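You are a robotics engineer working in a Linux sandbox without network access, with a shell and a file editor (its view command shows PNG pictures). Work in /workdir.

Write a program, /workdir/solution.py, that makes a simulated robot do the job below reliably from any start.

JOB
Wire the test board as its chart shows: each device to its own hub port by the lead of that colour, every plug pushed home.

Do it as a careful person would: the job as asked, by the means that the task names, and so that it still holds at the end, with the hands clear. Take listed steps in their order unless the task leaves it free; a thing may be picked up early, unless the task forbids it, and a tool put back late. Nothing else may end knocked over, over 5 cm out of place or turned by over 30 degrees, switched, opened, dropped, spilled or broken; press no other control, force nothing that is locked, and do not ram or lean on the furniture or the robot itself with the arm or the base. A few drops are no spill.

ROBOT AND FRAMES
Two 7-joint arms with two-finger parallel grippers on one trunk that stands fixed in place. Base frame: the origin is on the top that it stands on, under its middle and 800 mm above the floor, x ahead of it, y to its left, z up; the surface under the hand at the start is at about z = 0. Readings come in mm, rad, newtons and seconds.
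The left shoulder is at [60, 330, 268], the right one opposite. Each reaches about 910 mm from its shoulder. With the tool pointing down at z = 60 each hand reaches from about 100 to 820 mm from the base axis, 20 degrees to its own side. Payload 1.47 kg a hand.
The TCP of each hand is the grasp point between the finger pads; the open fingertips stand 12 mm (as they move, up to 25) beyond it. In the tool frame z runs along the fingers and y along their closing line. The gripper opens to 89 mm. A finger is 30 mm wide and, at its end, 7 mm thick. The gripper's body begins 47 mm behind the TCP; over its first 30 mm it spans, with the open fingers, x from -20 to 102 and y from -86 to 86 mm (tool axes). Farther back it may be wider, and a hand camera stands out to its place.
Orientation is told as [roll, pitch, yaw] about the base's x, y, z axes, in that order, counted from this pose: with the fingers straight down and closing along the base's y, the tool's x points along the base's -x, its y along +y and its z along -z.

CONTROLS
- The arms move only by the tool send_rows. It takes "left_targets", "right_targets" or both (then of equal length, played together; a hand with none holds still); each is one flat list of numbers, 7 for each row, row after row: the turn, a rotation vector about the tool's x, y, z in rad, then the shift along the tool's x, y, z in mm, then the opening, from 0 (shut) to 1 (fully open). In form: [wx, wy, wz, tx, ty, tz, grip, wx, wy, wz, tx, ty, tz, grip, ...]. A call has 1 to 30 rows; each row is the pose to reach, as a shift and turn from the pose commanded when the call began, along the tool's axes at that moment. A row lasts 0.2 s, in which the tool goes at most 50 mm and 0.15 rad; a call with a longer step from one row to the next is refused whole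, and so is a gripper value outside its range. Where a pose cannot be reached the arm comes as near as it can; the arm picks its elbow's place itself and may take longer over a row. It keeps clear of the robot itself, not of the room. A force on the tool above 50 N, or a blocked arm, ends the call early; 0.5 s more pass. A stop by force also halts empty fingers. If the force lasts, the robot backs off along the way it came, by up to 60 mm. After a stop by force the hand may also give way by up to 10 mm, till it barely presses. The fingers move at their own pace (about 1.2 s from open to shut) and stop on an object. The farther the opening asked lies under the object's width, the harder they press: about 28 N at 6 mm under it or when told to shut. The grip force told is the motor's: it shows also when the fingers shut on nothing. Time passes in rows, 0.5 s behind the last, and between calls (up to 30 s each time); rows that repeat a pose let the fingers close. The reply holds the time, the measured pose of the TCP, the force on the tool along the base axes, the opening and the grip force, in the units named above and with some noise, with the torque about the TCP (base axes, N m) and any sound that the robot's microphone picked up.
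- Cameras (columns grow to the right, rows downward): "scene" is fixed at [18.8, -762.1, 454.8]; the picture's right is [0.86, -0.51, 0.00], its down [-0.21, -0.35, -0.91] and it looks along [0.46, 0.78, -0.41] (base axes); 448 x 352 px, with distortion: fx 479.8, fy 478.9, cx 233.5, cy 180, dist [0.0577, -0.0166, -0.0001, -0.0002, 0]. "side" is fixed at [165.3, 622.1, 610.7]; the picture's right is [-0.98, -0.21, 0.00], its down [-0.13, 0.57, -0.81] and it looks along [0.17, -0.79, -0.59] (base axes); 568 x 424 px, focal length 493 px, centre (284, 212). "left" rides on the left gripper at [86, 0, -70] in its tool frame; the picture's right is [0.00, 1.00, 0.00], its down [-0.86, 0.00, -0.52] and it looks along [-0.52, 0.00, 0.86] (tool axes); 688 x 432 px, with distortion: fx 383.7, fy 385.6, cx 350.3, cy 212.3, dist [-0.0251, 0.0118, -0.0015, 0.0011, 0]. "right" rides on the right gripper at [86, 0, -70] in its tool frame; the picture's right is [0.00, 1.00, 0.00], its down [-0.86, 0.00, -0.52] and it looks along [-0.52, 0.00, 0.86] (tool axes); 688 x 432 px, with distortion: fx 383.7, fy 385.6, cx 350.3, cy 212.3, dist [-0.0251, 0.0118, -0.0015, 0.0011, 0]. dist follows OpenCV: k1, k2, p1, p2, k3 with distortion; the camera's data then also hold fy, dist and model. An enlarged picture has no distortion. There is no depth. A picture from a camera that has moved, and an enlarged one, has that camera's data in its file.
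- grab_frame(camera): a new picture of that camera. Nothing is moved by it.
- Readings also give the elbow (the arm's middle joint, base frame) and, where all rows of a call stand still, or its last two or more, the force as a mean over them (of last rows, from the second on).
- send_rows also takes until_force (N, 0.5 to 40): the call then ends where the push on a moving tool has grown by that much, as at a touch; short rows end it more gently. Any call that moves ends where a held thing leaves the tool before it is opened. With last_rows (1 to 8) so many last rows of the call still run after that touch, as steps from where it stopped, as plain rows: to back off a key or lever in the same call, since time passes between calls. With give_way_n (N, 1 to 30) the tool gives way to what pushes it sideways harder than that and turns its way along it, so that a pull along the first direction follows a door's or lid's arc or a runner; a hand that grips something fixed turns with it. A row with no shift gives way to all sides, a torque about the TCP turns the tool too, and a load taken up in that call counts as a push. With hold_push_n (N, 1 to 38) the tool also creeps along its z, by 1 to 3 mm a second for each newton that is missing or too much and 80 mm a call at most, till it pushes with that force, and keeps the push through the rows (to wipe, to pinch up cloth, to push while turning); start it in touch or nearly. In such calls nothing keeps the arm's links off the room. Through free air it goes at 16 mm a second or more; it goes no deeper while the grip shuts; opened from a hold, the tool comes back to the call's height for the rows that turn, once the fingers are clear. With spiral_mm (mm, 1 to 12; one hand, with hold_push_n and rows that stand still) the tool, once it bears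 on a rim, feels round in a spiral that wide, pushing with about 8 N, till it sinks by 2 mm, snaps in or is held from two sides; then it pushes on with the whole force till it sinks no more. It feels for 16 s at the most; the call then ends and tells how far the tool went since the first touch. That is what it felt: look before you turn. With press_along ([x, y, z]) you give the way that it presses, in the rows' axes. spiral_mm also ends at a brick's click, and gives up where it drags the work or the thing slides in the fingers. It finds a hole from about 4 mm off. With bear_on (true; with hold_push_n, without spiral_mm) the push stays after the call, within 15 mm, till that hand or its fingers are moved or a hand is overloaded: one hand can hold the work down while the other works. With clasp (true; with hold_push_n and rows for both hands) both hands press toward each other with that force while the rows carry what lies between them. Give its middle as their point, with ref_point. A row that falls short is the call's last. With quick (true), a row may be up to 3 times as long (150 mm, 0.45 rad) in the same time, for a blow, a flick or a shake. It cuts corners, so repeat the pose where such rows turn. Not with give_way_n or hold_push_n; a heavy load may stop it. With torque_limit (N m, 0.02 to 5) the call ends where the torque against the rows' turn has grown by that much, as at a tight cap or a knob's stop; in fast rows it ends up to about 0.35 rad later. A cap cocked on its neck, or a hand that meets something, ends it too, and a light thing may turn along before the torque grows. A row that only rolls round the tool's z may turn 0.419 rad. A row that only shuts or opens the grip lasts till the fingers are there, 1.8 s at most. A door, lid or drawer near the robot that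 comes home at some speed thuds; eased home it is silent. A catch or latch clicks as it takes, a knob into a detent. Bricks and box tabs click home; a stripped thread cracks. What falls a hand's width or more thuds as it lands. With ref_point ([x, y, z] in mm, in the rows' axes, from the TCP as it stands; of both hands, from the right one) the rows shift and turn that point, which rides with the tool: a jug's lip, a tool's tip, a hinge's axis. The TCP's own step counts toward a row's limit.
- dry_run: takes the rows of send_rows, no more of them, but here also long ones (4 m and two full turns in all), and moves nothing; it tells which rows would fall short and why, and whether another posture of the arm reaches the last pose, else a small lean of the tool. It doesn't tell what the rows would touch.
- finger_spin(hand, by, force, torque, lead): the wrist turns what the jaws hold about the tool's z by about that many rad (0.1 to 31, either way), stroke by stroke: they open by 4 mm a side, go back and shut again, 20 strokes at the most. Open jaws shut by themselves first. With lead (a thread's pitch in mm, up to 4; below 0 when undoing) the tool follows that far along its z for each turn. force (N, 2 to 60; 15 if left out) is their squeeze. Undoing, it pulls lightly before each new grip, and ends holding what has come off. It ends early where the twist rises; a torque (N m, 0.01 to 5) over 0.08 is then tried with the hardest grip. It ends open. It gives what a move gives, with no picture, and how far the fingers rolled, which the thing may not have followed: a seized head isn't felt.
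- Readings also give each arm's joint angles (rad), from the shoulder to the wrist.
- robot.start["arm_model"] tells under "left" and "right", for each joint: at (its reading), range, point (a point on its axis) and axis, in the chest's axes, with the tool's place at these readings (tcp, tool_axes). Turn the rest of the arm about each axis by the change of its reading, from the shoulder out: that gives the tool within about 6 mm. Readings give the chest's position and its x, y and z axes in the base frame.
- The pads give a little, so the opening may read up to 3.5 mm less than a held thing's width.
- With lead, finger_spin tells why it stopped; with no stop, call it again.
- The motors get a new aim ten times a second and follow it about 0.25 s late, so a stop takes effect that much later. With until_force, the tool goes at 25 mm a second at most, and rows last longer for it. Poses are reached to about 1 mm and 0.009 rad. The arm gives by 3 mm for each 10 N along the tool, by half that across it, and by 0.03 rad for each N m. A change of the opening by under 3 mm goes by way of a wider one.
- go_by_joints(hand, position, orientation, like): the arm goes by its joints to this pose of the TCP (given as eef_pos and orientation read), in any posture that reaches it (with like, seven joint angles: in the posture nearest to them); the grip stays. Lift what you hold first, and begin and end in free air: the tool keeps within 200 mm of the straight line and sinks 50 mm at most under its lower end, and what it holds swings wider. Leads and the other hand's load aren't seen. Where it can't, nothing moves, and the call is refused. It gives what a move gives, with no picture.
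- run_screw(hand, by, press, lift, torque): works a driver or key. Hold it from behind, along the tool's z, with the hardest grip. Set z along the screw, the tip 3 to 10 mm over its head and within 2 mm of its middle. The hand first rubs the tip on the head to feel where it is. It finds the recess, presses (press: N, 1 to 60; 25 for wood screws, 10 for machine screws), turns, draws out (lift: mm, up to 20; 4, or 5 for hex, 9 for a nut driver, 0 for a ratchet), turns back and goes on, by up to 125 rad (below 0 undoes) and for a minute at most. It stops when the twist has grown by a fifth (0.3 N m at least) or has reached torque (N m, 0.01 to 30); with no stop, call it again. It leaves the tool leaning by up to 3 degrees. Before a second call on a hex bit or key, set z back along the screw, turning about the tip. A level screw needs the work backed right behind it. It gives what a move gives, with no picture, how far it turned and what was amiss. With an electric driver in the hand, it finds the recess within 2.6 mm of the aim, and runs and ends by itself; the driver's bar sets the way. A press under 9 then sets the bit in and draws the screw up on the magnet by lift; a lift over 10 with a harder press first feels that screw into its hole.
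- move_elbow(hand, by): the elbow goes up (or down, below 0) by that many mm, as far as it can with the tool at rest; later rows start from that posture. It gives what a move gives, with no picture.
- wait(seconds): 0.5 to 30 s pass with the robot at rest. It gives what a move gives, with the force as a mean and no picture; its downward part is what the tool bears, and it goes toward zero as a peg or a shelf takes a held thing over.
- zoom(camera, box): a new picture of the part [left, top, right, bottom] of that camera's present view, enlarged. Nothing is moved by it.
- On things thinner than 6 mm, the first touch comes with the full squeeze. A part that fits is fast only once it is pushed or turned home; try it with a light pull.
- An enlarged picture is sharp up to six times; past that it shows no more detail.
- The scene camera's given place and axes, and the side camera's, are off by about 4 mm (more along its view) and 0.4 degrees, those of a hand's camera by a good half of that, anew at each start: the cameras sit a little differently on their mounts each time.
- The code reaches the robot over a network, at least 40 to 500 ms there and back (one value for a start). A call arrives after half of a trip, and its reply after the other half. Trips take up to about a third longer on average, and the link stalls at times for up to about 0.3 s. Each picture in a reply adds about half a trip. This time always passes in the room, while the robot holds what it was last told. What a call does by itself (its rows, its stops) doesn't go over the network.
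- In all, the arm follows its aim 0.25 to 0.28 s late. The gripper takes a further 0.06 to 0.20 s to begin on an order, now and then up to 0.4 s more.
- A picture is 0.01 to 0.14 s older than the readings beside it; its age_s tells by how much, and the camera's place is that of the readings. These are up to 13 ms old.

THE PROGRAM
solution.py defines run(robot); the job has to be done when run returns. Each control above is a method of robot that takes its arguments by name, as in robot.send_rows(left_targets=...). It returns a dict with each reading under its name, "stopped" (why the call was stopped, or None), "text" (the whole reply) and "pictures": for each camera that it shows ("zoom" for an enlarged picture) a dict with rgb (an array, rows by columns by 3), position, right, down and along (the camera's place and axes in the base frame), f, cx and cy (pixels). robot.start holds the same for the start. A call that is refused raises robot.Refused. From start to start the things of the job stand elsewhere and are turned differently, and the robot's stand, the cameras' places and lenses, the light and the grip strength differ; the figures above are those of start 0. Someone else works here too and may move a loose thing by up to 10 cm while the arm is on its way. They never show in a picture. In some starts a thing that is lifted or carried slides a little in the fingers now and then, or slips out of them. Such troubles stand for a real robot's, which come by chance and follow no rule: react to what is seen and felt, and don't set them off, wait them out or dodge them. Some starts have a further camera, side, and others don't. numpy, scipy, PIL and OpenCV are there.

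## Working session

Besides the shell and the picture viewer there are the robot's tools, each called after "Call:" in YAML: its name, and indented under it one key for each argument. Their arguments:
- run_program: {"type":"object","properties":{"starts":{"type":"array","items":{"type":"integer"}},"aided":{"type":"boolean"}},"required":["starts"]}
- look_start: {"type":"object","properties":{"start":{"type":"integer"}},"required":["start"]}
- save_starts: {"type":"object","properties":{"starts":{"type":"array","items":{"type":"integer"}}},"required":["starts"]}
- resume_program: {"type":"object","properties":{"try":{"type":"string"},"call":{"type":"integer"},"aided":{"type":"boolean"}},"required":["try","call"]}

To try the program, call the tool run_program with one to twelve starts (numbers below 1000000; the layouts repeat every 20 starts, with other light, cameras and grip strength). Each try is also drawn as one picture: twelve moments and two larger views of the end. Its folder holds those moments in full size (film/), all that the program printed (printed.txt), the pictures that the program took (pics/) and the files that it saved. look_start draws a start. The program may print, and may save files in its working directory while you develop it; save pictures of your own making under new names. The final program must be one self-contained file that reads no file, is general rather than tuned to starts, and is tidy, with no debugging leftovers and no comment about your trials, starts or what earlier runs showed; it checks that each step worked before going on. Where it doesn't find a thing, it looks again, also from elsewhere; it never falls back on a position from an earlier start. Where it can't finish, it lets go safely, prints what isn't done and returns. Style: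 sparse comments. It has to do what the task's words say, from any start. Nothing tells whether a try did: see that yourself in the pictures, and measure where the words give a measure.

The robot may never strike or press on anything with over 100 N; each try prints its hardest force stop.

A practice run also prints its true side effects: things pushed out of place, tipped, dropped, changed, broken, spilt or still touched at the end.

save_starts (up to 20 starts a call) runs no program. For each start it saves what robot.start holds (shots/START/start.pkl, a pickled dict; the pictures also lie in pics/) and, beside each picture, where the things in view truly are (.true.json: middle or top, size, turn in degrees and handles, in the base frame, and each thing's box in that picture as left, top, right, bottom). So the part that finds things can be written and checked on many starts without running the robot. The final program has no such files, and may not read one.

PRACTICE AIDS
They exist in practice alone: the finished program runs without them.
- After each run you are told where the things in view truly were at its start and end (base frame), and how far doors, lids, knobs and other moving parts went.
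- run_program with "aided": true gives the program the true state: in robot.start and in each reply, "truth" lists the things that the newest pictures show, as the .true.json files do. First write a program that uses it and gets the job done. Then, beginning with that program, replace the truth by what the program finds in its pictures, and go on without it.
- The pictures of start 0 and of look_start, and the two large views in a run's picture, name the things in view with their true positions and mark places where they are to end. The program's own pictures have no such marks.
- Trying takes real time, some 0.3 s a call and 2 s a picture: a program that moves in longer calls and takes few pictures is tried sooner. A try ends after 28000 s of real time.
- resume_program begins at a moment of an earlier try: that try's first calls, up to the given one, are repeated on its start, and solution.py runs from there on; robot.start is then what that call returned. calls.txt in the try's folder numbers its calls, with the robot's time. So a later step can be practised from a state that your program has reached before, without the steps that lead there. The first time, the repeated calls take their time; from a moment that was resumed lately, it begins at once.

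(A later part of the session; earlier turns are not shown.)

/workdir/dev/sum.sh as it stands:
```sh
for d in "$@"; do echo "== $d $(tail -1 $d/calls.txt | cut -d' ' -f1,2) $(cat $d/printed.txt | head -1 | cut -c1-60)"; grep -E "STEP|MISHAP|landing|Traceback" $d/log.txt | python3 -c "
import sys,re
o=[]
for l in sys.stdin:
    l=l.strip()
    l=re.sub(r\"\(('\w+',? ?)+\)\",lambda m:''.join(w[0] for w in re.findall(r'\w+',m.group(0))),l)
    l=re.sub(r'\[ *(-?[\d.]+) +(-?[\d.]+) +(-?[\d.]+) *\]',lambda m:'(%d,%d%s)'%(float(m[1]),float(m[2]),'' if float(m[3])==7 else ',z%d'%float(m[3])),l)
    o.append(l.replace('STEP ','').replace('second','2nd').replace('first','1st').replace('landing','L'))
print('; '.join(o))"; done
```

```bash
cd /workdir; cat runs/020_start313/log.txt | head -150; ls runs/020_start313 runs/020_start313/pics | head -120; bash dev/sum.sh runs/020_start309; bash dev/sum.sh runs/020_start303
```

```text
   mv 3.1 l [300. 420. 420.] rpy [0. 0. 0.] err [ 2.8 -1.8  1.2] [0. 0. 0.] F [-0.1 -0.5  0.2] w 88.9  
   mv 4.8 r [ 300.  -222.2  390. ] rpy [ 0.   -0.01 -0.  ] err [1.2 0.3 0.3] [-2. -5.  2.] F [-0.1  0.2  0.8] w 88.9  
   mv 7.0 r [278.9 -80.  279.9] rpy [ 0.   -0.21  0.01] err [ 0.1 -0.4 -0.5] [-1.  4. -5.] F [-0.4  0.   0.6] w 88.9  
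   pic 1 None [ 1.34 -0.64 -0.3   2.47 -0.39  1.22 -1.94] cpu 0.6
   mv 12.0 r [357.7 128.6 249.4] rpy [-0.    0.13 -0.11] err [-2.  -0.1  1.3] [ 3.  0. -2.] F [ 0.8  0.3 -0.3] w 88.9  
   pic 2 None [ 1.35  0.33 -0.48  1.58  0.26  1.35 -2.21] cpu 2.5
   mv 14.3 r [385.3 147.5 198.7] rpy [ 0.  -0.2 -0. ] err [-2.8 -0.9 -0.2] [-3.  3.  5.] F [-1.1 -0.6  0.4] w 88.9  
   pic 3 None [ 1.47  0.33 -0.49  1.78 -0.01  0.95 -2.12] cpu 2.5
   mv 17.2 r [354.6  91.3 173.4] rpy [ 0.   -0.54 -0.64] err [ 0.6  0.4 -0.8] [-5. -4. -2.] F [-0.3  0.2 -0.6] w 88.9  
   pic 4 None [ 1.78  0.36 -0.69  1.9  -0.34  1.09 -1.21] cpu 2.5
   mv 20.2 r [348.1 -12.5 176.3] rpy [ 0.   -0.64  0.  ] err [ 0.6 -0.1 -0.9] [-0.  6. -0.] F [0.  0.4 0.1] w 88.9  
   pic 5 None [ 1.82 -0.3  -0.76  2.54 -1.16  0.84 -1.27] cpu 2.6
   mv 23.0 r [361.1 -86.8 169.6] rpy [-0.   -0.5   0.54] err [ 1.6 -0.6  0.1] [ 1. -6. -0.] F [-0.2  0.7 -0.4] w 88.9  
   pic 6 None [ 1.63 -0.77 -0.99  2.75 -1.27  0.69 -2.08] cpu 2.6
   mv 25.9 r [ 385.2 -154.3  199. ] rpy [-0.   -0.2  -0.12] err [-1.5 -0.9 -1.2] [2. 2. 5.] F [ 0.5 -0.5 -0.3] w 88.9  
   pic 7 None [ 1.58 -0.71 -0.91  2.53 -0.81  1.1  -1.86] cpu 2.6
   mv 28.2 r [ 362.3 -112.5  248.2] rpy [-0.    0.15  0.  ] err [-0.3  0.  -0.4] [ 4.  2. -3.] F [1.2 0.8 0.3] w 88.9  
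   pic 8 None [ 1.89 -0.62 -1.08  2.19 -0.43  1.4  -2.12] cpu 2.6
board [[ 454.52  213.99   40.28]
 [ 454.53  129.1    40.29]
 [ 454.43   46.13   40.35]
 [ 454.41    8.12   40.35]
 [ 454.44  -29.85   40.36]
 [ 454.42  -67.84   40.36]
 [ 454.41 -150.79   40.4 ]
 [ 454.45 -235.89   40.35]] [-1.3  -0.16 -2.11 -0.    0.    0.  ] [4 7 8 8 7 8 7 5] 0.09824068008059184
   mv 35.5 r [309.3 -10.9 385.3] rpy [-0.   -0.82  0.  ] err [-0.5  0.8  1.4] [ 4. -1. -0.] F [0.3 0.2 0.1] w 88.9  
   pic 9 None [ 1.7  -0.54 -0.28  2.27 -0.98  1.38 -1.5 ] cpu 6.5
   mv 40.5 r [279.5 159.1 370. ] rpy [ 0.    0.27 -0.  ] err [-0.1  2.1  0.2] [-2. -3.  2.] F [0.6 0.5 0.2] w 88.9  
   pic 10 None [ 1.51  0.44 -0.7   1.14  0.49  1.82 -2.22] cpu 8.0
   mv 43.2 r [219.5 -10.9 370. ] rpy [0.   0.15 0.  ] err [ 1.3  0.4 -0.2] [-2.  0. -2.] F [-0.7  0.8  0.7] w 88.9  
   pic 11 None [ 1.74 -0.41 -0.56  1.96 -0.07  1.58 -1.92] cpu 8.1
   mv 45.8 r [ 279.5 -180.9  370. ] rpy [ 0.    0.27 -0.  ] err [ 1.5 -0.6  1.5] [-3.  4.  3.] F [ 0.6  0.4 -0.1] w 88.9  
   pic 12 None [ 1.56 -0.75 -0.69  2.06 -0.21  1.84 -2.13] cpu 8.2
seat? red 2 0.88 [-34.98 -21.12 -31.  ]
seat? red 6 -0.63 [ 56.76  -9.31 -38.  ]
seat? yellow 3 -0.78 [  2.01  14.08 -48.  ]
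seat? yellow 0 -0.59 [56.12 12.59 -8.  ]
seat? green 4 -0.61 [ 40.87  34.9  -16.  ]
seat? green 1 -0.36 [31.65  3.73 -3.  ]
seat? blue 5 -0.93 [ 57.27  21.24 -48.  ]
seat? blue 7 -0.94 [ 63.99 -20.1  -48.  ]
table 12 r 0.90@[405.  25.] | r 0.90@[426.  86.] | y 0.88@[ 351. -201.] | y 0.87@[ 364. -268.] | g 0.67@[294.  69.] | g 0.66@[280. 131.] | b 0.81@[ 312. -134.] | b 0.77@[345. -68.] things [array([162., 265.,   6.]), array([162., 266.,   6.])]
STEP first ('blue', 'red', 'green', 'yellow') [ 311.7  -133.83    7.  ]
STEP aside yellow [ 363.54 -268.38    7.  ] [ 363.53 -335.88    7.  ]
take Plug [ 358.93 -266.45   30.5 ] -0.4 -5.0 25.0
   mv 54.8 r [ 358.9 -266.4  125.5] rpy [ 0.    0.   -0.39] err [-2.2 -2.2  0.4] [ 0.  2. -6.] F [ 0.5  0.1 -0.1] w 24.9  
   pic 13 None [ 1.26 -0.81 -1.06  2.71 -0.8   1.07 -1.92] cpu 13.2
close y 0.87 -> y 0.91
   mv 56.9 r [ 359.1 -266.2   80.5] rpy [-0.   -0.01 -0.38] err [ 1.1  0.5 -1.3] [ 3. -7.  3.] F [-0.5  0.1  0.2] w 24.9  
   mv 59.4 r [ 359.1 -266.2   42.5] rpy [ 0.   -0.   -0.38] err [ 2.9 -0.6  0.4] [-4. -2.  3.] F [0.2 0.  0.7] w 24.9 {'until_force': 3.0} 
   mv 61.0 r [ 359.1 -266.2   30.5] rpy [-0.    0.01 -0.38] err [-1.5  0.4  0.4] [3. 7. 1.] F [1.4 0.3 0. ] w 24.9 {'until_force': 3.0} 
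   mv 62.5 r [ 358.3 -266.    30.7] rpy [-0.    0.01 -0.37] err [-0.7  0.4  0.3] [ 3.  1. -8.] F [-1.1  0.5  0.2] w 14.1  
   mv 68.8 r [ 358.7 -332.7   91. ] rpy [-0.01 -0.   -0.5 ] err [ 0.4  0.4 -1.3] [ 7. -3. -1.] F [ 0.4 -0.5  0.5] w 14.1 {'until_force': 7.0} 
   mv 72.0 r [ 358.7 -332.7   32. ] rpy [ 0.   -0.01 -0.5 ] err [-0.7 -1.1  2. ] [-3. -5. -2.] F [ 0.8 -0.2  0. ] w 14.1 {'until_force': 3.0} 
   mv 73.0 r [ 358.  -333.8   34. ] rpy [ 0.01 -0.   -0.5 ] err [-1.4  0.3  1. ] [-4. -1. -1.] F [ 0.   0.4 -0.6] w 14.1  
   mv 74.4 r [ 357.3 -333.6   34.5] rpy [ 0.01 -0.   -0.5 ] err [ 0.  -1.1  0.4] [-2. -1. -1.] F [-0.5 -0.1  0. ] w 23.8  
   mv 76.3 r [ 357.3 -334.2  104.7] rpy [ 0.  -0.  -0.5] err [-0.3  0.2 -0.1] [ 0.  2. -0.] F [-0.3 -0.8 -0.6] w 23.8  
   mv 79.0 r [ 279.5 -180.9  370. ] rpy [-0.    0.27 -0.  ] err [ 0.8  1.7 -0.3] [2. 2. 2.] F [-0.1  0.7 -0.3] w 88.7  
   pic 14 None [ 1.52 -0.72 -0.67  2.07 -0.2   1.82 -2.16] cpu 13.4
   mv 81.7 r [219.5 -10.9 370. ] rpy [-0.    0.15  0.  ] err [ 0.4 -1.4 -0.4] [ 2.  2. -0.] F [ 0.1 -0.3  0.8] w 88.7  
   pic 15 None [ 1.67 -0.4  -0.51  1.97 -0.05  1.59 -1.94] cpu 13.5
   mv 84.3 r [279.5 159.1 370. ] rpy [ 0.    0.27 -0.  ] err [-0.8 -1.4 -3.1] [-1. -3.  3.] F [-0.4  0.7 -0.1] w 88.7  
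   pic 16 None [ 1.51  0.41 -0.68  1.18  0.47  1.8  -2.22] cpu 13.7
seat? red 2 0.89 [-34.12 -21.08 -32.  ]
seat? red 6 -0.63 [ 56.34  -9.85 -36.  ]
seat? yellow 3 -0.87 [  8.19  14.9  -48.  ]
seat? yellow 0 -0.49 [  5.26  51.07 -14.  ]
seat? green 4 -0.66 [ 42.85  34.52 -20.  ]
seat? green 1 -0.37 [ 35.78   4.45 -13.  ]
seat? blue 5 -0.93 [ 56.86  21.77 -48.  ]
seat? blue 7 -0.94 [ 63.99 -20.1  -48.  ]
table 16 r 0.90@[427.  86.] | r 0.90@[406.  25.] | y 0.89@[ 356. -334.] | y 0.88@[ 360. -201.] | g 0.67@[294.  68.] | g 0.65@[280. 131.] | b 0.83@[ 316. -139.] | b 0.77@[345. -68.] things [array([162., 266.,   6.]), array([161., 265.,   6.])]
STEP first ('blue', 'red', 'green', 'yellow') [ 315.58 -138.68    7.  ]
STEP aside yellow [ 359.8  -200.57    7.  ] [ 359.79 -285.88    7.  ]
take Plug [ 355.36 -198.26   30.5 ] -0.48 -5.0 25.0
   mv 93.6 r [ 355.4 -198.3  125.5] rpy [ 0.    0.01 -0.48] err [1.  0.3 2.1] [ 0.  5. -1.] F [-0.3  0.4 -0.1] w 24.3  
   pic 17 None [ 1.26 -0.5  -0.86  2.67 -0.48  0.88 -1.87] cpu 18.1
close y 0.88 -> y 0.93
   mv 95.4 r [ 355.5 -198.    80.5] rpy [-0.    0.   -0.47] err [ 1.4  1.1 -1. ] [2. 2. 3.] F [-0.3  0.6  0.4] w 24.3  
   mv 97.9 r [ 355.5 -198.    42.5] rpy [-0.    0.   -0.47] err [ 1.1  0.3 -0.7] [ 2.  2. -3.] F [-0.2 -0.2  0.4] w 24.3 {'until_force': 3.0} 
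   mv 99.3 r [ 355.5 -198.    30.5] rpy [ 0.   -0.01 -0.48] err [-0.3  0.4  1. ] [-3. -5.  6.] F [ 0.   0.7 -0.1] w 24.3 {'until_force': 3.0} 
   mv 101.0 r [ 355.4 -197.8   31. ] rpy [ 0.01 -0.01 -0.48] err [0.  0.3 0.6] [-3. -3.  3.] F [-0.1 -0.7  0.9] w 14.1  
   mv 107.4 r [ 349.8 -268.3   91.6] rpy [ 0.   0.  -0.5] err [-0.3  2.7 -0.2] [-3.  0. -4.] F [-0.1  0.8 -0.6] w 14.1 {'until_force': 7.0} 
   mv 110.7 r [ 349.8 -268.3   32.6] rpy [ 0.   0.  -0.5] err [-1.6 -1.2  1.3] [0. 0. 3.] F [ 0.1  0.8 -0.1] w 14.1 {'until_force': 3.0} 
   mv 111.7 r [ 348.2 -269.5   33.9] rpy [ 0.  -0.  -0.5] err [0.  1.5 1.1] [-2. -2. -1.] F [ 0.1 -0.5  0.6] w 14.1  
   mv 113.1 r [ 348.2 -268.8   34.4] rpy [ 0.   0.  -0.5] err [-0.9  0.1  0.4] [-1.  1.  2.] F [ 1.  -0.1  0.4] w 24.2  
   mv 115.0 r [ 347.8 -268.7  104.7] rpy [ 0.  -0.  -0.5] err [-1.6  0.2 -0.9] [-0. -2.  1.] F [ 0.7  0.3 -0.2] w 24.2  
   mv 117.5 r [ 279.5 -180.9  370. ] rpy [-0.01  0.27  0.  ] err [ 3.4 -0.2  0.4] [ 6.  2. -4.] F [-0.4 -0.3 -0.1] w 89.0  
   pic 18 None [ 1.42 -0.67 -0.62  2.06 -0.16  1.82 -2.23] cpu 18.3
   mv 120.2 r [219.5 -10.9 370. ] rpy [-0.    0.15  0.  ] err [ 1.5  1.4 -4.6] [ 2. -0. -0.] F [-0.5  0.2  0. ] w 89.0  
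   pic 19 None [ 1.57 -0.38 -0.43  1.98 -0.02  1.57 -1.98] cpu 18.4
   mv 122.6 r [279.5 159.1 370. ] rpy [-0.    0.27 -0.  ] err [-1.6  0.8 -0.1] [2. 4. 2.] F [-0.2 -0.3 -0.6] w 89.0  
   pic 20 None [ 1.4   0.4  -0.52  1.15  0.42  1.8  -2.18] cpu 18.5
seat? red 2 0.88 [-33.95 -21.18 -32.  ]
seat? red 6 -0.63 [ 56.76  -9.31 -42.  ]
seat? yellow 3 -0.78 [  2.25  14.57 -48.  ]
seat? yellow 0 -0.49 [  5.23  55.85 -16.  ]
seat? green 4 -0.67 [ 43.38  34.1  -20.  ]
seat? green 1 -0.39 [ 19.58 -11.99  -0.5 ]
seat? blue 5 -0.93 [ 58.1   20.16 -48.  ]
seat? blue 7 -0.94 [ 63.99 -20.1  -48.  ]
table 20 r 0.91@[427.  86.] | r 0.90@[406.  25.] | y 0.88@[ 345. -324.] | y 0.85@[ 352. -272.] | g 0.66@[280. 131.] | g 0.66@[294.  68.] | b 0.86@[ 328. -206.] | b 0.77@[345. -68.] things [array([162., 266.,   6.]), array([161., 265.,   6.])]
STEP first ('blue', 'red', 'green', 'yellow') [ 328.28 -205.92    7.  ]
take Plug [ 323.38 -204.95   30.5 ] -0.19 -5.0 25.0
   mv 130.7 r [ 323.4 -205.   125.5] rpy [ 0.    0.01 -0.19] err [-0.3 -2.1  3. ] [ 0.  5. -2.] F [-0.3  0.  -0.4] w 24.6  
   pic 21 None [ 1.16 -0.63 -0.75  2.77 -0.52  0.93 -2.1 ] cpu 21.9
close b 0.86 -> b 0.91
   mv 132.5 r [ 324.1 -204.5   80.5] rpy [-0.    0.   -0.19] err [ 0.6 -0.8 -1.8] [2. 2. 3.] F [ 0.1  0.5 -0.6] w 24.6  
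   mv 135.0 r [ 324.1 -204.5   42.5] rpy [ 0.    0.   -0.19] err [1.1 0.3 1.1] [-0.  0.  5.] F [ 0.2  0.2 -0.6] w 24.6 {'until_force': 3.0} 
   mv 136.6 r [ 324.1 -204.5   30.5] rpy [ 0.    0.   -0.18] err [-1.1 -0.2 -0.4] [ 0.  0. -5.] F [ 0.4 -0.1  0.1] w 24.6 {'until_force': 3.0} 
   mv 138.3 r [ 323.6 -204.6   30.3] rpy [ 0.   -0.   -0.18] err [-0.6  0.1 -0.1] [-0. -2. -1.] F [ 0.2 -0.2 -0.6] w 13.8  
landing 7 [344.48 -67.8    7.  ] 0.59
   mv 159.4 r [334.8 -68.4 435. ] rpy [ 0. -0. -0.] err [-1.1  0.8  0.2] [-3. -2.  2.] F [-0.1 -0.3  0. ] w 13.8 {'until_force': 4.0} 
   mv 164.9 r [361.2 -71.4 549.6] rpy [ 0.13 -0.14 -0.01] err [-1.4  1.7 -0.8] [-5.  1. -4.] F [-0.3 -0.3 -0.6] w 13.8 {'until_force': 4.0} 
   mv 183.7 r [ 225. -191.  265.] rpy [ 0. -0.  0.] err [ 0.1 -0.6 -1.7] [-4. -4. -2.] F [-0.9  0.  -0.1] w 13.8 {'until_force': 4.0} 
   mv 196.1 r [ 409.4 -235.9   63.6] rpy [ 0. -0.  0.] err [ 0.1 -2.6  1.6] [-2. -2. -2.] F [ 0.8 -0.3  0.4] w 13.8 {'until_force': 4.0} 
   mv 197.8 r [ 415.4 -235.9   63.6] rpy [ 0. -0.  0.] err [-0.4 -1.   0.2] [-1. -1.  1.] F [-0.5 -0.4  0. ] w 13.8  
   mv 199.9 r [ 429.4 -235.9   63.6] rpy [ 0. -0.  0.] err [-4.8  0.7 -0.3] [-2. -2. -2.] F [-0.7  1.7  0. ] w 13.8 {'until_force': 10.0} ["stopped in row 7 (right hand): the force on the tool changed by as much as was asked; the commanded pose now lies on the row's line, as far along as the tool got"]
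   mv 200.9 r [ 422.6 -235.2   63.3] rpy [-0.01  0.    0.  ] err [-0.2  0.6 -0.3] [ 5.  3. -0.] F [ 0.3  0.4 -0.1] w 13.8  
   mv 207.0 r [ 422.5 -234.9   63.2] rpy [0.   0.03 0.01] err [12.1 -0.4  0.1] [-2. 25. -5.] F [-2.  -0.1  0.7] w 13.8 {'hold_push_n': 15, 'spiral_mm': 5, 'press_along': [-1, 0, 0]} ['the right tool went since the first touch: [6.8, -0.2, 0.3]', 'heard: snap', 'stopped in row 3 (right hand): it sank and bears again, or is held from two sides; the commanded pose is now the measured one']
seated heard: snap [ 1.24  0.59 -0.25]
   mv 208.1 r [ 434.6 -235.3   63.3] rpy [-0.    0.03  0.01] err [0. 0. 0.] [2. 0. 0.] F [-2.2  0.4  0.8] w 13.8  
   mv 209.6 r [ 434.6 -235.3   63.3] rpy [-0.    0.03  0.01] err [0.1 0.  0. ] [ 1. -0.  0.] F [ 0.5 -0.9  0. ] w 24.0  
   mv 211.5 r [ 428.7 -235.3  133.3] rpy [0.   0.03 0.01] err [-2.8 -0.4  0.3] [-1. -1.  0.] F [ 0.2 -0.1 -0.1] w 24.0  
   mv 214.0 r [ 279.5 -180.9  370. ] rpy [ 0.    0.27 -0.  ] err [0.4 2.5 1.1] [-3. -5.  2.] F [-0.1 -0.5  0.5] w 88.7  
   pic 22 None [ 1.4  -0.67 -0.6   2.07 -0.15  1.8  -2.23] cpu 22.2
   mv 217.2 r [219.5 -10.9 370. ] rpy [-0.    0.15  0.  ] err [ 2.9 -1.9 -0.6] [ 2.  5. -2.] F [ 0.2 -0.4  0.2] w 88.7  
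   pic 23 None [ 1.54 -0.37 -0.42  1.97 -0.01  1.59 -1.99] cpu 22.3
   mv 220.0 r [279.5 159.1 370. ] rpy [0.   0.27 0.  ] err [ 0.6 -2.  -1.2] [ 0.  0. -0.] F [-1.   0.1  0.3] w 88.7  
   pic 24 None [ 1.38  0.39 -0.49  1.16  0.4   1.79 -2.18] cpu 22.4
seat? red 2 0.88 [-34.63 -21.06 -31.  ]
seat? red 6 -0.62 [ 56.34  -9.85 -48.  ]
seat? yellow 3 -0.78 [  2.13  14.85 -48.  ]
seat? yellow 0 -0.58 [56.31 12.74 -8.  ]
seat? green 4 -0.77 [ 48.08  33.83 -28.  ]
seat? green 1 -0.37 [ 26.22   2.84 -11.75]
seat? blue 5 -0.93 [ 56.86  21.77 -48.  ]
seat? blue 7 0.87 [-0.13 -0.75  0.  ]
table 24 r 0.90@[427.  86.] | r 0.80@[406.  25.] | y 0.85@[ 325. -279.] | y 0.54@[ 358. -258.] | g 0.67@[294.  69.] | g 0.66@[280. 131.] | b 0.48@[324. -69.] things [array([162., 266.,   6.]), array([162., 265.,   6.])]
STEP second ('blue',) [324.27 -68.94  10.05]
take Plug [321.12 -72.83  33.55] 0.89 -5.0 19.0
   mv 229.9 r [321.1 -72.8 128.6] rpy [-0.    0.    0.89] err [-3.6  2.2  1.8] [2. 3. 2.] F [ 0.1 -0.6  0.1] w 18.6  
   pic 25 None [ 1.5  -0.26 -0.71  2.55 -0.24  0.81 -3.06] cpu 27.4
close b 0.48 -> b 0.37
MISHAP the plug isn't where it was seen
   mv 231.6 r [317.5 -70.6 130.3] rpy [-0.    0.    0.89] err [-1.2  1.  -0.1] [1. 2. 1.] F [ 0.  -0.5 -0.3] w 18.6  
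   mv 232.8 r [316.9 -70.1 130.2] rpy [-0.    0.    0.89] err [-0.6  0.4 -0.2] [0. 1. 0.] F [-0.7  0.5  0.4] w 23.6  
   mv 234.7 r [316.6 -69.9 200.2] rpy [-0.    0.    0.89] err [ 0.1 -1.9  1.8] [ 0. -1.  0.] F [ 0.6  0.  -0.5] w 23.6  
   mv 237.3 r [ 279.5 -180.9  370. ] rpy [0.   0.27 0.01] err [ 4.  -0.8 -2.4] [-2. -1. -5.] F [ 0.6 -0.7  0.6] w 88.5  
runs/020_start313:
calls.txt
film
film.png
log.txt
pic001.pkl
pic002.pkl
pic003.pkl
pic004.pkl
pic005.pkl
pic006.pkl
pic007.pkl
pic008.pkl
pic009.pkl
pic010.pkl
pic011.pkl
pic012.pkl
pic013.pkl
pic014.pkl
pic015.pkl
pic016.pkl
pic017.pkl
pic018.pkl
pic019.pkl
pic020.pkl
pic021.pkl
pic022.pkl
pic023.pkl
pic024.pkl
pic025.pkl
pic026.pkl
pic027.pkl
pic028.pkl
pic029.pkl
pic030.pkl
pic031.pkl
pic032.pkl
pic033.pkl
pic034.pkl
pic035.pkl
pic036.pkl
pic037.pkl
pic038.pkl
pic039.pkl
pic040.pkl
pic041.pkl
pic042.pkl
pic043.pkl
pic044.pkl
pic045.pkl
pic046.pkl
pic047.pkl
pic048.pkl
pic049.pkl
pic050.pkl
pic051.pkl
pic052.pkl
pic053.pkl
pic054.pkl
pic055.pkl
pic056.pkl
pic057.pkl
pic058.pkl
pic059.pkl
pic060.pkl
pic061.pkl
pic062.pkl
pic063.pkl
pic064.pkl
pic065.pkl
pic066.pkl
pic067.pkl
pic068.pkl
pic069.pkl
pic070.pkl
pic071.pkl
pic072.pkl
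pic073.pkl
pic074.pkl
pic075.pkl
pics
printed.txt
solution.py
table012.pkl
table012.png
table016.pkl
table016.png
table020.pkl
table020.png
table024.pkl
table024.png
table028.pkl
table028.png
table032.pkl
table032.png
table035.pkl
table035.png
table039.pkl
table039.png
table043.pkl
table043.png
table047.pkl
table047.png
table051.pkl
table051.png
table055.pkl
table055.png
table059.pkl
table059.png
table063.pkl
table063.png
table067.pkl
table067.png
table071.pkl
table071.png
table075.pkl
table075.png

runs/020_start313/pics:
000_left.json
== runs/020_start309 259 643.3 All four leads are wired as the chart shows, every plug push
1st brgy (328,-99); aside yellow (371,-223) (371,-384); 1st brgy (340,-162); aside yellow (399,-183) (398,-334); 1st brgy (340,-162); aside yellow (384,-317) (384,-334); 1st brgy (340,-162); L 7 (344,-116) 0.59; 2nd b (321,-123); 1st rgy (384,-9); L 6 (354,-18) 0.64; 2nd r (341,-19); 1st gy (275,43); L 4 (344,78) 0.55; 2nd g (327,76); 1st y (364,-386); L 3 (344,168) 0.75; 2nd y (325,113)
== runs/020_start303 247 619.1 All four leads are wired as the chart shows, every plug push
1st brgy (344,-125); aside yellow (314,-275) (350,-384); 1st brgy (345,-125); aside yellow (283,-219) (350,-334); 1st brgy (345,-125); L 7 (345,-116) 0.59; 2nd b (317,-127); 1st rgy (395,46); L 6 (355,86) 1.08; 2nd r (355,87); 1st gy (272,6); L 4 (345,78) 0.55; 2nd g None; 2nd g (326,76); 1st y (355,-384); L 3 (335,167) 0.75; 2nd y (330,166)
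```

```bash
cd /workdir; cat src/a_head.py src/c_table.py
```

```text
"""Wires the test board as its chart shows.

The right hand finds the sockets, calibrates its camera on them and reads the chart. Then it wires lead by
lead: it lifts the lead clear by one plug, lays the other end on a free spot, and pushes both plugs home.
Lengths are in mm, angles in rad.
"""
import collections
import itertools

import cv2
import numpy as np
from scipy import ndimage
from scipy.optimize import least_squares, linear_sum_assignment
from scipy.spatial import cKDTree
from scipy.spatial.transform import Rotation

UP = np.array([0., 0., 1.])
TOOL_DOWN = np.diag([-1., 1., -1.])
CAMERA_AT = np.array([86., 0., -70.])
CAMERA_TILT = 0.544
RIGHT_SHOULDER, LEFT_SHOULDER = np.array([60., -330., 268.]), np.array([60., 330., 268.])
FULL_OPENING = 89.
FINGERTIP = 25.
COLOURS = ("red", "yellow", "green", "blue")

# A plug, along its axis from the middle of its body.
HALF_WIDTH, HALF_BODY, PIN_TIP, SLEEVE_END = 7., 15., 25., -27.
LEAD_LENGTH, CABLE_RADIUS = 410., 2.2
GRIP_DEPTH = 1.5
HOLE_RADIUS, RING_RADIUS, USUAL_SOCKET_HEIGHT, DEVICE_HEIGHT = 3.3, 8.5, 40., 90.

LEFT_PARKED, RIGHT_HOME = np.array([300., 420., 420.]), np.array([300., -150., 390.])
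RIGHT_POSTURE = [1., -.5, 0., 2.1, .1, 1.65, -2.2]
KEEP_OFF = ((LEFT_SHOULDER, 235.), (RIGHT_SHOULDER, 190.), (np.zeros(3), 185.))

# Places of the camera before the sockets: gap, side, height, the side that it looks toward, and its lift.
BOARD_STATIONS = ((170, 150, 330, 130, -.12), (165, 160, 250, 160, .08), (185, 170, 190, 30, .08), (215, 0, 180, 0, .2),
                  (185, -130, 190, -20, .08), (165, -130, 250, -150, .08), (165, -100, 330, -100, -.12))
SURVEY_STATIONS = ((175, -170, .27), (235, 0, .15), (175, 170, .27))
SURVEY_SHIFTS = ((0, 0), (-30, 55), (25, -55))

HOVER, CARRY = 95., 100.
# Room that a waiting plug needs beside a wired lead, and how far out the two plugs of a waiting lead are laid.
ARC_MARGIN, ASIDE = 35., (100., 50.)
# How much may lie in the way of the fingers, from a clean grasp to a last resort.
TOLERANCES = (5, 40, 150)

# Heights of a held plug with how far it has gone back (and across), as its lead is peeled off and laid down.
HANGING_HEIGHT, HANGING_OFFSET = 525., 64.
PEEL = ((40, 10, 0), (80, 32, 0), (120, 62, 15), (160, 90, 50), (200, 110, 100), (260, 110, 130), (330, 90, 130))
LAY = ((HANGING_HEIGHT, -15), (475, -15), (425, 40), (330, 135), (240, 230))


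class Trouble(Exception):
    """The job can't go on."""


class Mishap(Exception):
    """A step failed; the job goes on from a new look."""


def tool_axes(roll=0., pitch=0., yaw=0.):
    return Rotation.from_euler("xyz", [roll, pitch, yaw]).as_matrix() @ TOOL_DOWN


def heading(yaw):
    return np.array([np.cos(yaw), np.sin(yaw), 0.])


def wrap(angle):
    return (angle + np.pi) % (2 * np.pi) - np.pi


def turn(axes, goal_axes):
    return Rotation.from_matrix(axes.T @ goal_axes).as_rotvec()


class View:
    """A hand camera's picture; `mount` is the shift and turn of the camera against its given place."""

    def __init__(self, picture, tool_at, tool, mount=np.zeros(6)):
        self.picture, self.tool_at, self.tool = picture, tool_at, tool
        self.rgb = np.ascontiguousarray(picture["rgb"][..., :3])
        u, _, vt = np.linalg.svd(np.array([picture["right"], picture["down"], picture["along"]], float))
        self.axes = u @ vt @ Rotation.from_rotvec(tool @ mount[3:]).as_matrix().T
        self.at = np.asarray(picture["position"], float) + tool @ mount[:3]
        self.focal = np.array([picture["f"], picture.get("fy", picture["f"])], float)
        self.centre = np.array([picture["cx"], picture["cy"]], float)
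        self.dist = np.array(picture.get("dist", np.zeros(5)), float)

    def remounted(self, mount):
        return View(self.picture, self.tool_at, self.tool, mount)

    def project(self, points):
        q = (np.asarray(points, float) - self.at) @ self.axes.T
        depth = np.maximum(q[..., 2], 1.)
        x, y = np.clip(q[..., 0] / depth, -2, 2), np.clip(q[..., 1] / depth, -2, 2)
        k1, k2, p1, p2, k3 = self.dist
        r = x * x + y * y
        gain = 1 + r * (k1 + r * (k2 + r * k3))
        bent = [x * gain + 2 * p1 * x * y + p2 * (r + 2 * x * x), y * gain + 2 * p2 * x * y + p1 * (r + 2 * y * y)]
        return np.stack(bent, -1) * self.focal + self.centre

    def rays(self, pixels):
        flat = (np.asarray(pixels, float).reshape(-1, 1, 2) - self.centre) / self.focal
        flat = cv2.undistortPoints(flat, np.eye(3), self.dist).reshape(-1, 2)
        return np.c_[flat, np.ones(len(flat))] @ self.axes

    def at_height(self, pixels, z):
        rays = self.rays(pixels)
        return self.at + rays * ((z - self.at[2]) / rays[:, 2:])

    def sees(self, points, margin=0.):
        pixels = self.project(points)
        size = np.array(self.rgb.shape[1::-1]) - 1.
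        return np.all((pixels >= margin) & (pixels <= size - margin), -1)

    def sample(self, points, image=None):
        """The picture, or an image of its size, at a 2D array of points in space."""
        pixels = self.project(points).astype(np.float32)
        return cv2.remap(self.rgb if image is None else image, pixels[..., 0], pixels[..., 1], cv2.INTER_LINEAR)

    def detail(self, point, yaw):
        """Pixels to the square mm on an upright face at that point."""
        way = point - self.at
        return self.focal.prod() * (way @ heading(yaw)) / np.linalg.norm(way) ** 3


def upright_plane(middle, yaw, half_width, below, above, step):
    """Points of an upright plane that faces against `yaw`, laid out as one sees it from the front."""
    right = np.arange(-half_width, half_width + step / 2, step)
    up = np.arange(above, -below - step / 2, -step)
    return middle - right[None, :, None] * heading(yaw + np.pi / 2) + up[:, None, None] * UP


def brightness(rgb):
    return rgb.astype(np.float32) @ np.array([.35, .5, .15], np.float32)


def peaks(score, least, spacing):
    rows, cols = np.nonzero((score == ndimage.maximum_filter(score, spacing)) & (score > least))
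    order = np.argsort(-score[rows, cols])
    return rows[order], cols[order]


def ramp(value, low, high):
    return np.clip((value - low) / (high - low), 0, 1)


def tints(rgb):
    top = rgb.max(-1) + 15
    return (rgb[..., 0] - rgb[..., 1]) / top, (rgb[..., 1] - rgb[..., 2]) / top


def colour_shares(rgb):
    """How much each pixel shows of each lead colour."""
    rg, gb = tints(cv2.GaussianBlur(rgb.astype(np.float32), (0, 0), .7))
    # Violet glare takes the warmth out of what lies in it.
    warmth = gb - .6 * np.minimum(tints(cv2.medianBlur(rgb, 71).astype(np.float32))[1] + .15, 0)
    red = ramp(rg, .2, .55) * ramp(warmth, .2, .1)
    yellow = ramp(warmth, .02, .36) * ramp(rg, .44, .34) * ramp(rg, -.2, -.1)
    green = ramp(rg, 0., -.34) * ramp(gb - rg, -.05, .1)
    blue = ramp(rg, .05, -.11) * ramp(gb, -.1, -.3) * ramp(rg - gb, .03, .13)
    # Green on a violet table has a blue fringe.
    blue *= 1 - cv2.dilate(ramp(green, .2, .5), np.ones((5, 5)))
    return np.stack([red, yellow, green, blue])


def level_distance(a, b):
    return np.linalg.norm((a - b)[..., :2], axis=-1)


def grid(*axes):
    return np.array(list(itertools.product(*axes)), float)


def box_corners(low, high):
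    return grid(*zip(low, high))


PLUG_BOX = box_corners([-HALF_BODY - 3, -8.5, -8.5], [HALF_BODY + 2, 8.5, 8.5])
PLUG_TOP = grid(np.arange(SLEEVE_END, PIN_TIP, 2.), np.linspace(-1, 1, 5), [1.])
PLUG_TOP[:, 1:] *= np.select([PLUG_TOP[:, :1] < -HALF_BODY, PLUG_TOP[:, :1] > HALF_BODY], [4.5, 2.5], HALF_WIDTH)


def coloured_spots(sight):
    """Points of a plug that show its colour to an eye in that direction, and their areas as seen."""
    along, across = np.linspace(-13.8, 13.8, 15), np.linspace(-5.8, 5.8, 7)
    end = grid([np.sign(sight[0]) * HALF_BODY], across, across)
    depth, radius = (np.arange(12.), np.linspace(5.2, 3.4, 12)) if sight[0] < 0 else (np.arange(10.), 2.5)
    off_axis = end[:, None, 1:] + depth[:, None] * sight[1:] / max(abs(sight[0]), .01)
    faces = [end[(np.linalg.norm(off_axis, axis=2) > radius).all(1)],
             grid(along, [np.sign(sight[1]) * 6.7], across), grid(along, across, [6.7])]
    cable = grid(SLEEVE_END - np.arange(1., 10., 2.), [-1.1, 1.1], [0.])
    areas = np.r_[np.repeat(abs(sight), [len(face) for face in faces]), np.full(len(cable), np.hypot(*sight[1:]))]
    return np.concatenate(faces + [cable]), areas / areas.sum()


class Plug:
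    """A plug by the middle of its body; `rise` lifts the pin."""
    width, behind = 2 * HALF_WIDTH, 0.

    def __init__(self, colour, at, yaw, rise=0., match=0.):
        self.colour, self.at, self.yaw, self.rise, self.match = colour, np.array(at, float), wrap(yaw), rise, match
        along = heading(yaw) * np.cos(rise) + UP * np.sin(rise)
        self.axes = np.array([along, heading(yaw + np.pi / 2), UP * np.cos(rise) - heading(yaw) * np.sin(rise)])

    def place(self, points):
        return self.at + np.asarray(points, float) @ self.axes

    def point(self, along):
        return self.at + along * self.axes[0]


class CablePiece(Plug):
    """A piece of cable that stands in for the plug that it lies `behind`."""
    width = 2 * CABLE_RADIUS

    def __init__(self, plug, points):
        middle = points.mean(0) * [1, 1, 0] + GRIP_DEPTH * UP
        way = np.linalg.svd((points - middle)[:, :2], full_matrices=False)[2][0]
        way *= np.sign(way @ (plug.at - middle)[:2])
        super().__init__(plug.colour, middle, np.arctan2(way[1], way[0]))
        self.behind = level_distance(middle, plug.at)


class ColourView:
    """A view's lead colours, and which of its pixels the fingers leave free."""

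    def __init__(self, view, opening):
        self.view, self.shares = view, colour_shares(view.rgb)
        self.free = np.ones(view.rgb.shape[:2], np.float32)
        reach = FINGERTIP if opening < 60 else 14.
        for side in (-1, 1):
            finger = box_corners([-16, side * opening / 2, -40], [17, side * (opening / 2 + 10), reach])
            links = box_corners([-16, side * opening / 2, -40], [17, side * (opening / 2 + 32), reach - 50])
            self.blank(view.tool_at + np.r_[finger, links] @ view.tool.T)

    def blank(self, corners):
        """Takes a known body out of what is left to explain."""
        cv2.fillConvexPoly(self.free, cv2.convexHull(self.view.project(corners).round().astype(np.int32)), 0.)

    def shows(self, point):
        return self.view.sees(point, 5) and self.free[tuple(self.view.project(point)[::-1].astype(int))] > 0

    def matcher(self, near):
        """A function that tells how well a plug, and variants of its pose, fit the picture."""
        view, index = self.view, COLOURS.index(near.colour)
        distance = np.linalg.norm(near.at - view.at)
        votes = (2 * self.shares[index] - 1) * (1 - np.delete(self.shares, index, 0).max(0)) * self.free
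        votes = cv2.GaussianBlur(votes, (0, 0), .6 * view.focal[0] / distance)

        def match(plug, changes):
            sight = view.at - plug.at
            spots, areas = coloured_spots(plug.axes @ sight / np.linalg.norm(sight))
            turned = spots + np.cross(changes[:, None, 3:], spots)
            points = plug.place(changes[:, None, :3] + turned)
            nearness = distance / np.linalg.norm(points[:, 0] - view.at, axis=1)
            return view.sample(points, votes) @ areas * nearness ** .5

        return match


def climb(plug, score, steps):
    """The best pose near the plug's; `steps` are its first shifts and turns along the plug's axes."""
    changes = grid(*[(0, -step, step) if step else (0,) for step in steps])
    for _ in range(24):
        scores = score(plug, changes)
        best = changes[scores.argmax()]
        plug = Plug(plug.colour, plug.place(best[:3]), plug.yaw + best[5], plug.rise - best[4], scores.max())
        if not best.any():
            changes = changes / 2
            if changes.max() < .1:
                break
    return plug


def fit_plug(looks, near, any_yaw=False, flat=True):
    """The plug pose near the given one that fits the looks best; it is taken to lie flat unless they object."""
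    matchers = [look.matcher(near) for look in looks if look.shows(near.at)]
    if not matchers:
        return Plug(near.colour, near.at, near.yaw)

    def score(plug, changes):
        lift = plug.at[2] + changes[:, 2] - HALF_WIDTH
        return np.mean([match(plug, changes) for match in matchers], 0) - flat * np.where(lift < 0, -.03, .002) * lift

    steps = [2., 2., 2. * (len(matchers) > 1), 0, 0, .12]
    if any_yaw:
        changes = grid([-5, 0, 5], [-3, 0, 3], [0], [0], [0], [0])
        near = max((Plug(near.colour, near.at, yaw) for yaw in np.arange(-np.pi, np.pi, np.pi / 10)),
                   key=lambda plug: score(plug, changes).max())
        near = climb(near, score, steps)
        back = climb(Plug(near.colour, near.at, near.yaw + np.pi), score, np.multiply(steps, .25))
        return max(near, back, key=lambda plug: plug.match)
    return climb(near, score, steps)


class Table:
    """What lies in front of the board: plugs (the seated ones by socket), points of the cables, and small things."""

    def __init__(self, looks, board, seated):
        self.looks, self.board, self.seated = looks, board, seated
        self.arcs = [(a, b) for a, b in itertools.combinations(seated, 2) if seated[a].colour == seated[b].colour]
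        for look in looks:
            look.blank(board.faces())
            for plug in seated.values():
                look.blank(plug.place(PLUG_BOX))
        self.loose = {colour: self.find_plugs(colour, 2 - sum(plug.colour == colour for plug in seated.values()))
                      for colour in COLOURS}
        self.plugs = list(itertools.chain(seated.values(), *self.loose.values()))
        for look in looks:
            for plug in self.plugs:
                look.blank(plug.place(PLUG_BOX))
        self.cables, self.blobs = {}, []
        for colour in COLOURS:
            self.trace(colour)
        self.things = [blob for blob in self.blobs if sum(level_distance(blob, other) < 10 for other in self.blobs) > 1
                       and all(level_distance(blob, plug.at) > 60 for plug in self.plugs)]

    def evidence(self, colour, blur):
        """For each look, an image of the colour's share and of where that can be told."""
        index, images = COLOURS.index(colour), []
        for look in self.looks:
            known = cv2.erode(look.free * (1 - np.delete(look.shares, index, 0).max(0)), np.ones((2, 2)))
            images.append(np.dstack([cv2.GaussianBlur(look.shares[index] * look.free, (0, 0), blur), known]))
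        return images

    def agreement(self, points, images):
        """How well the looks agree that the colour is at these points, and how many can tell."""
        shares, known = np.moveaxis([look.view.sample(points, image) for look, image in zip(self.looks, images)], -1, 0)
        witnesses = known.sum(0)
        return np.exp((np.log(shares + .04) * known).sum(0) / (witnesses + 1e-6)), witnesses

    def find_plugs(self, colour, wanted):
        if not wanted:
            return []
        gaps, sides = np.mgrid[6:400:2., -480:480:2.]
        cells = self.board.point(gaps[..., None], sides[..., None], 0.)
        images, heights, layers = self.evidence(colour, 3.), (9., 22., 36.), []
        for z in heights:
            agreed, witnesses = self.agreement(cells + z * UP, images)
            layers.append(agreed * (witnesses > (.5 if z < 10 else 1.5)) - .002 * (z - heights[0]))
        level, thick = np.argmax(layers, 0), cv2.GaussianBlur(np.max(layers, 0), (0, 0), 1.2)
        found = []
        for row, col in list(zip(*peaks(thick, .42, 7)))[:wanted + 4]:
            near = Plug(colour, cells[row, col] + (heights[level[row, col]] - 2) * UP, 0.)
            if all(level_distance(near.at, other.at) > 12 for other in found):
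                found.append(fit_plug(self.looks, near, any_yaw=True))
            if sum(plug.match > .7 for plug in found) >= wanted:
                break
        kept = []
        for plug in sorted(found, key=lambda plug: -plug.match):
            if plug.match > .4 and all(level_distance(plug.at, other.at) > 12 for other in kept):
                plug.at[2] = HALF_WIDTH if plug.at[2] < HALF_WIDTH + 2.6 else plug.at[2] - .7
                kept.append(plug)
        return kept[:wanted]

    def trace(self, colour):
        """Finds the height of each middle pixel of a cable by the other looks."""
        images, heights, found = self.evidence(colour, .8), np.arange(2., 80., 2.), [np.zeros((0, 3))]
        for look, image in zip(self.looks, images):
            share, view = image[..., 0], look.view
            labels, _ = ndimage.label(ndimage.binary_dilation(share > .3, iterations=2))
            for label, box in enumerate(ndimage.find_objects(labels), 1):
                part = (labels[box] == label) & (share[box] > .3)
                if max(part.shape) < 30 and ndimage.distance_transform_edt(part).max() > 3.5:
                    middle = np.argwhere(part).mean(0) + [box[0].start, box[1].start]
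                    self.blobs.append(view.at_height(middle[::-1], 6.)[0])
                    share[box][labels[box] == label] = 0
            rows, cols = np.nonzero((share > .3) & (share > .93 * cv2.dilate(share, np.ones((3, 3)))))
            if not len(rows):
                continue
            rays = view.rays(np.c_[cols, rows])
            points = view.at + rays[:, None] * ((heights - view.at[2]) / rays[:, 2:])[..., None]
            agreed, witnesses = self.agreement(points, images)
            score = agreed / share[rows, cols, None] * (witnesses > 1.5)
            lowest = (score > .88 * score.max(1, keepdims=True)).argmax(1)
            levels = np.minimum(lowest[:, None] + np.arange(3), len(heights) - 1)
            each = np.arange(len(rows))
            chosen = each, levels[each, np.take_along_axis(score, levels, 1).argmax(1)]
            found.append(points[chosen][score[chosen] > .7])
        points = np.concatenate(found)
        self.cables[colour] = points[cKDTree(points).query_ball_point(points, 4., return_length=True) >= 7]

    def snares(self, colour):
        """Whether a small thing stands in or near the lead's loop."""
        cable = self.cables[colour]
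        return any((level_distance(cable, thing) < 75).sum() > .1 * len(cable) for thing in self.things)

    def entangles(self, plug, spot):
        """Whether carrying the plug there would take it over a cable that its own runs under."""
        own = self.cables[plug.colour][:, :2]
        # Where a cable runs under another, it is seen to end.
        ends = [point for point, near in zip(own, cKDTree(own).query_ball_point(own, 8.))
                if level_distance(own[near].mean(0), point) > 3]
        others = [cKDTree(cable[:, :2]) for colour, cable in self.cables.items() if colour != plug.colour]
        return any(all(other.query(points)[0].min() < 6.5 for points in (ends, np.linspace(plug.at, spot)[:, :2]))
                   for other in others if ends)

    def room(self, points, moving):
        """How far the points are from all that lies here, but for the moving plugs and their cable."""
        bodies = [cable for colour, cable in self.cables.items() if colour != moving[0].colour]
        bodies += [plug.place(PLUG_TOP) for plug in self.plugs if plug not in moving]
        bodies += [thing + 20 * heading(yaw)[None] for thing in self.things for yaw in range(6)]
        return cKDTree(np.concatenate(bodies + [np.zeros((1, 3))])[:, :2]).query(points[..., :2])[0]


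class Board:
    def __init__(self, sockets):
        self.sockets, self.yaw = sockets, row_yaw(sockets)
        self.middle, self.half_length = (sockets[0] + sockets[-1]) / 2, np.linalg.norm(sockets[0] - sockets[-1]) / 2
        self.inward, self.left = heading(self.yaw), heading(self.yaw + np.pi / 2)
        sides = np.linspace(-1, 1, 81) * (self.half_length + 100)
        self.spots = self.point(*grid(np.arange(70, 201, 10), sides, [HALF_WIDTH]).T[..., None])

    def point(self, gap, side, z):
        """The point that far before the sockets, left of the row's middle and above the table."""
        return self.middle * [1, 1, 0] - gap * self.inward + side * self.left + z * UP

    def faces(self):
        """Corners of the room that the devices take up."""
        corners = box_corners([0, -self.half_length - 45, 0], [-90, self.half_length + 45, DEVICE_HEIGHT])
        return self.point(*corners.T[..., None])

    def gap(self, points):
        return (self.middle - points) @ self.inward

    def side(self, points):
        return (points - self.middle) @ self.left

    def home(self, colour, socket):
        return Plug(colour, self.sockets[socket] - HALF_BODY * self.inward, self.yaw)

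    def spanned(self, pairs, points, margin):
        """Which points lie within the arcs that leads make between these pairs of sockets."""
        within = np.zeros(np.shape(points)[:-1], bool)
        back = np.maximum(self.gap(points) - HALF_BODY + SLEEVE_END, 0)
        for pair in pairs:
            ends = self.side(self.sockets[list(pair)])
            half = np.ptp(ends) / 2
            depth = .96 * np.sqrt(max((LEAD_LENGTH / 2) ** 2 - half ** 2, 0))
            within |= np.hypot((self.side(points) - ends.mean()) / (half + margin), back / (depth + margin)) < 1
        return within
```

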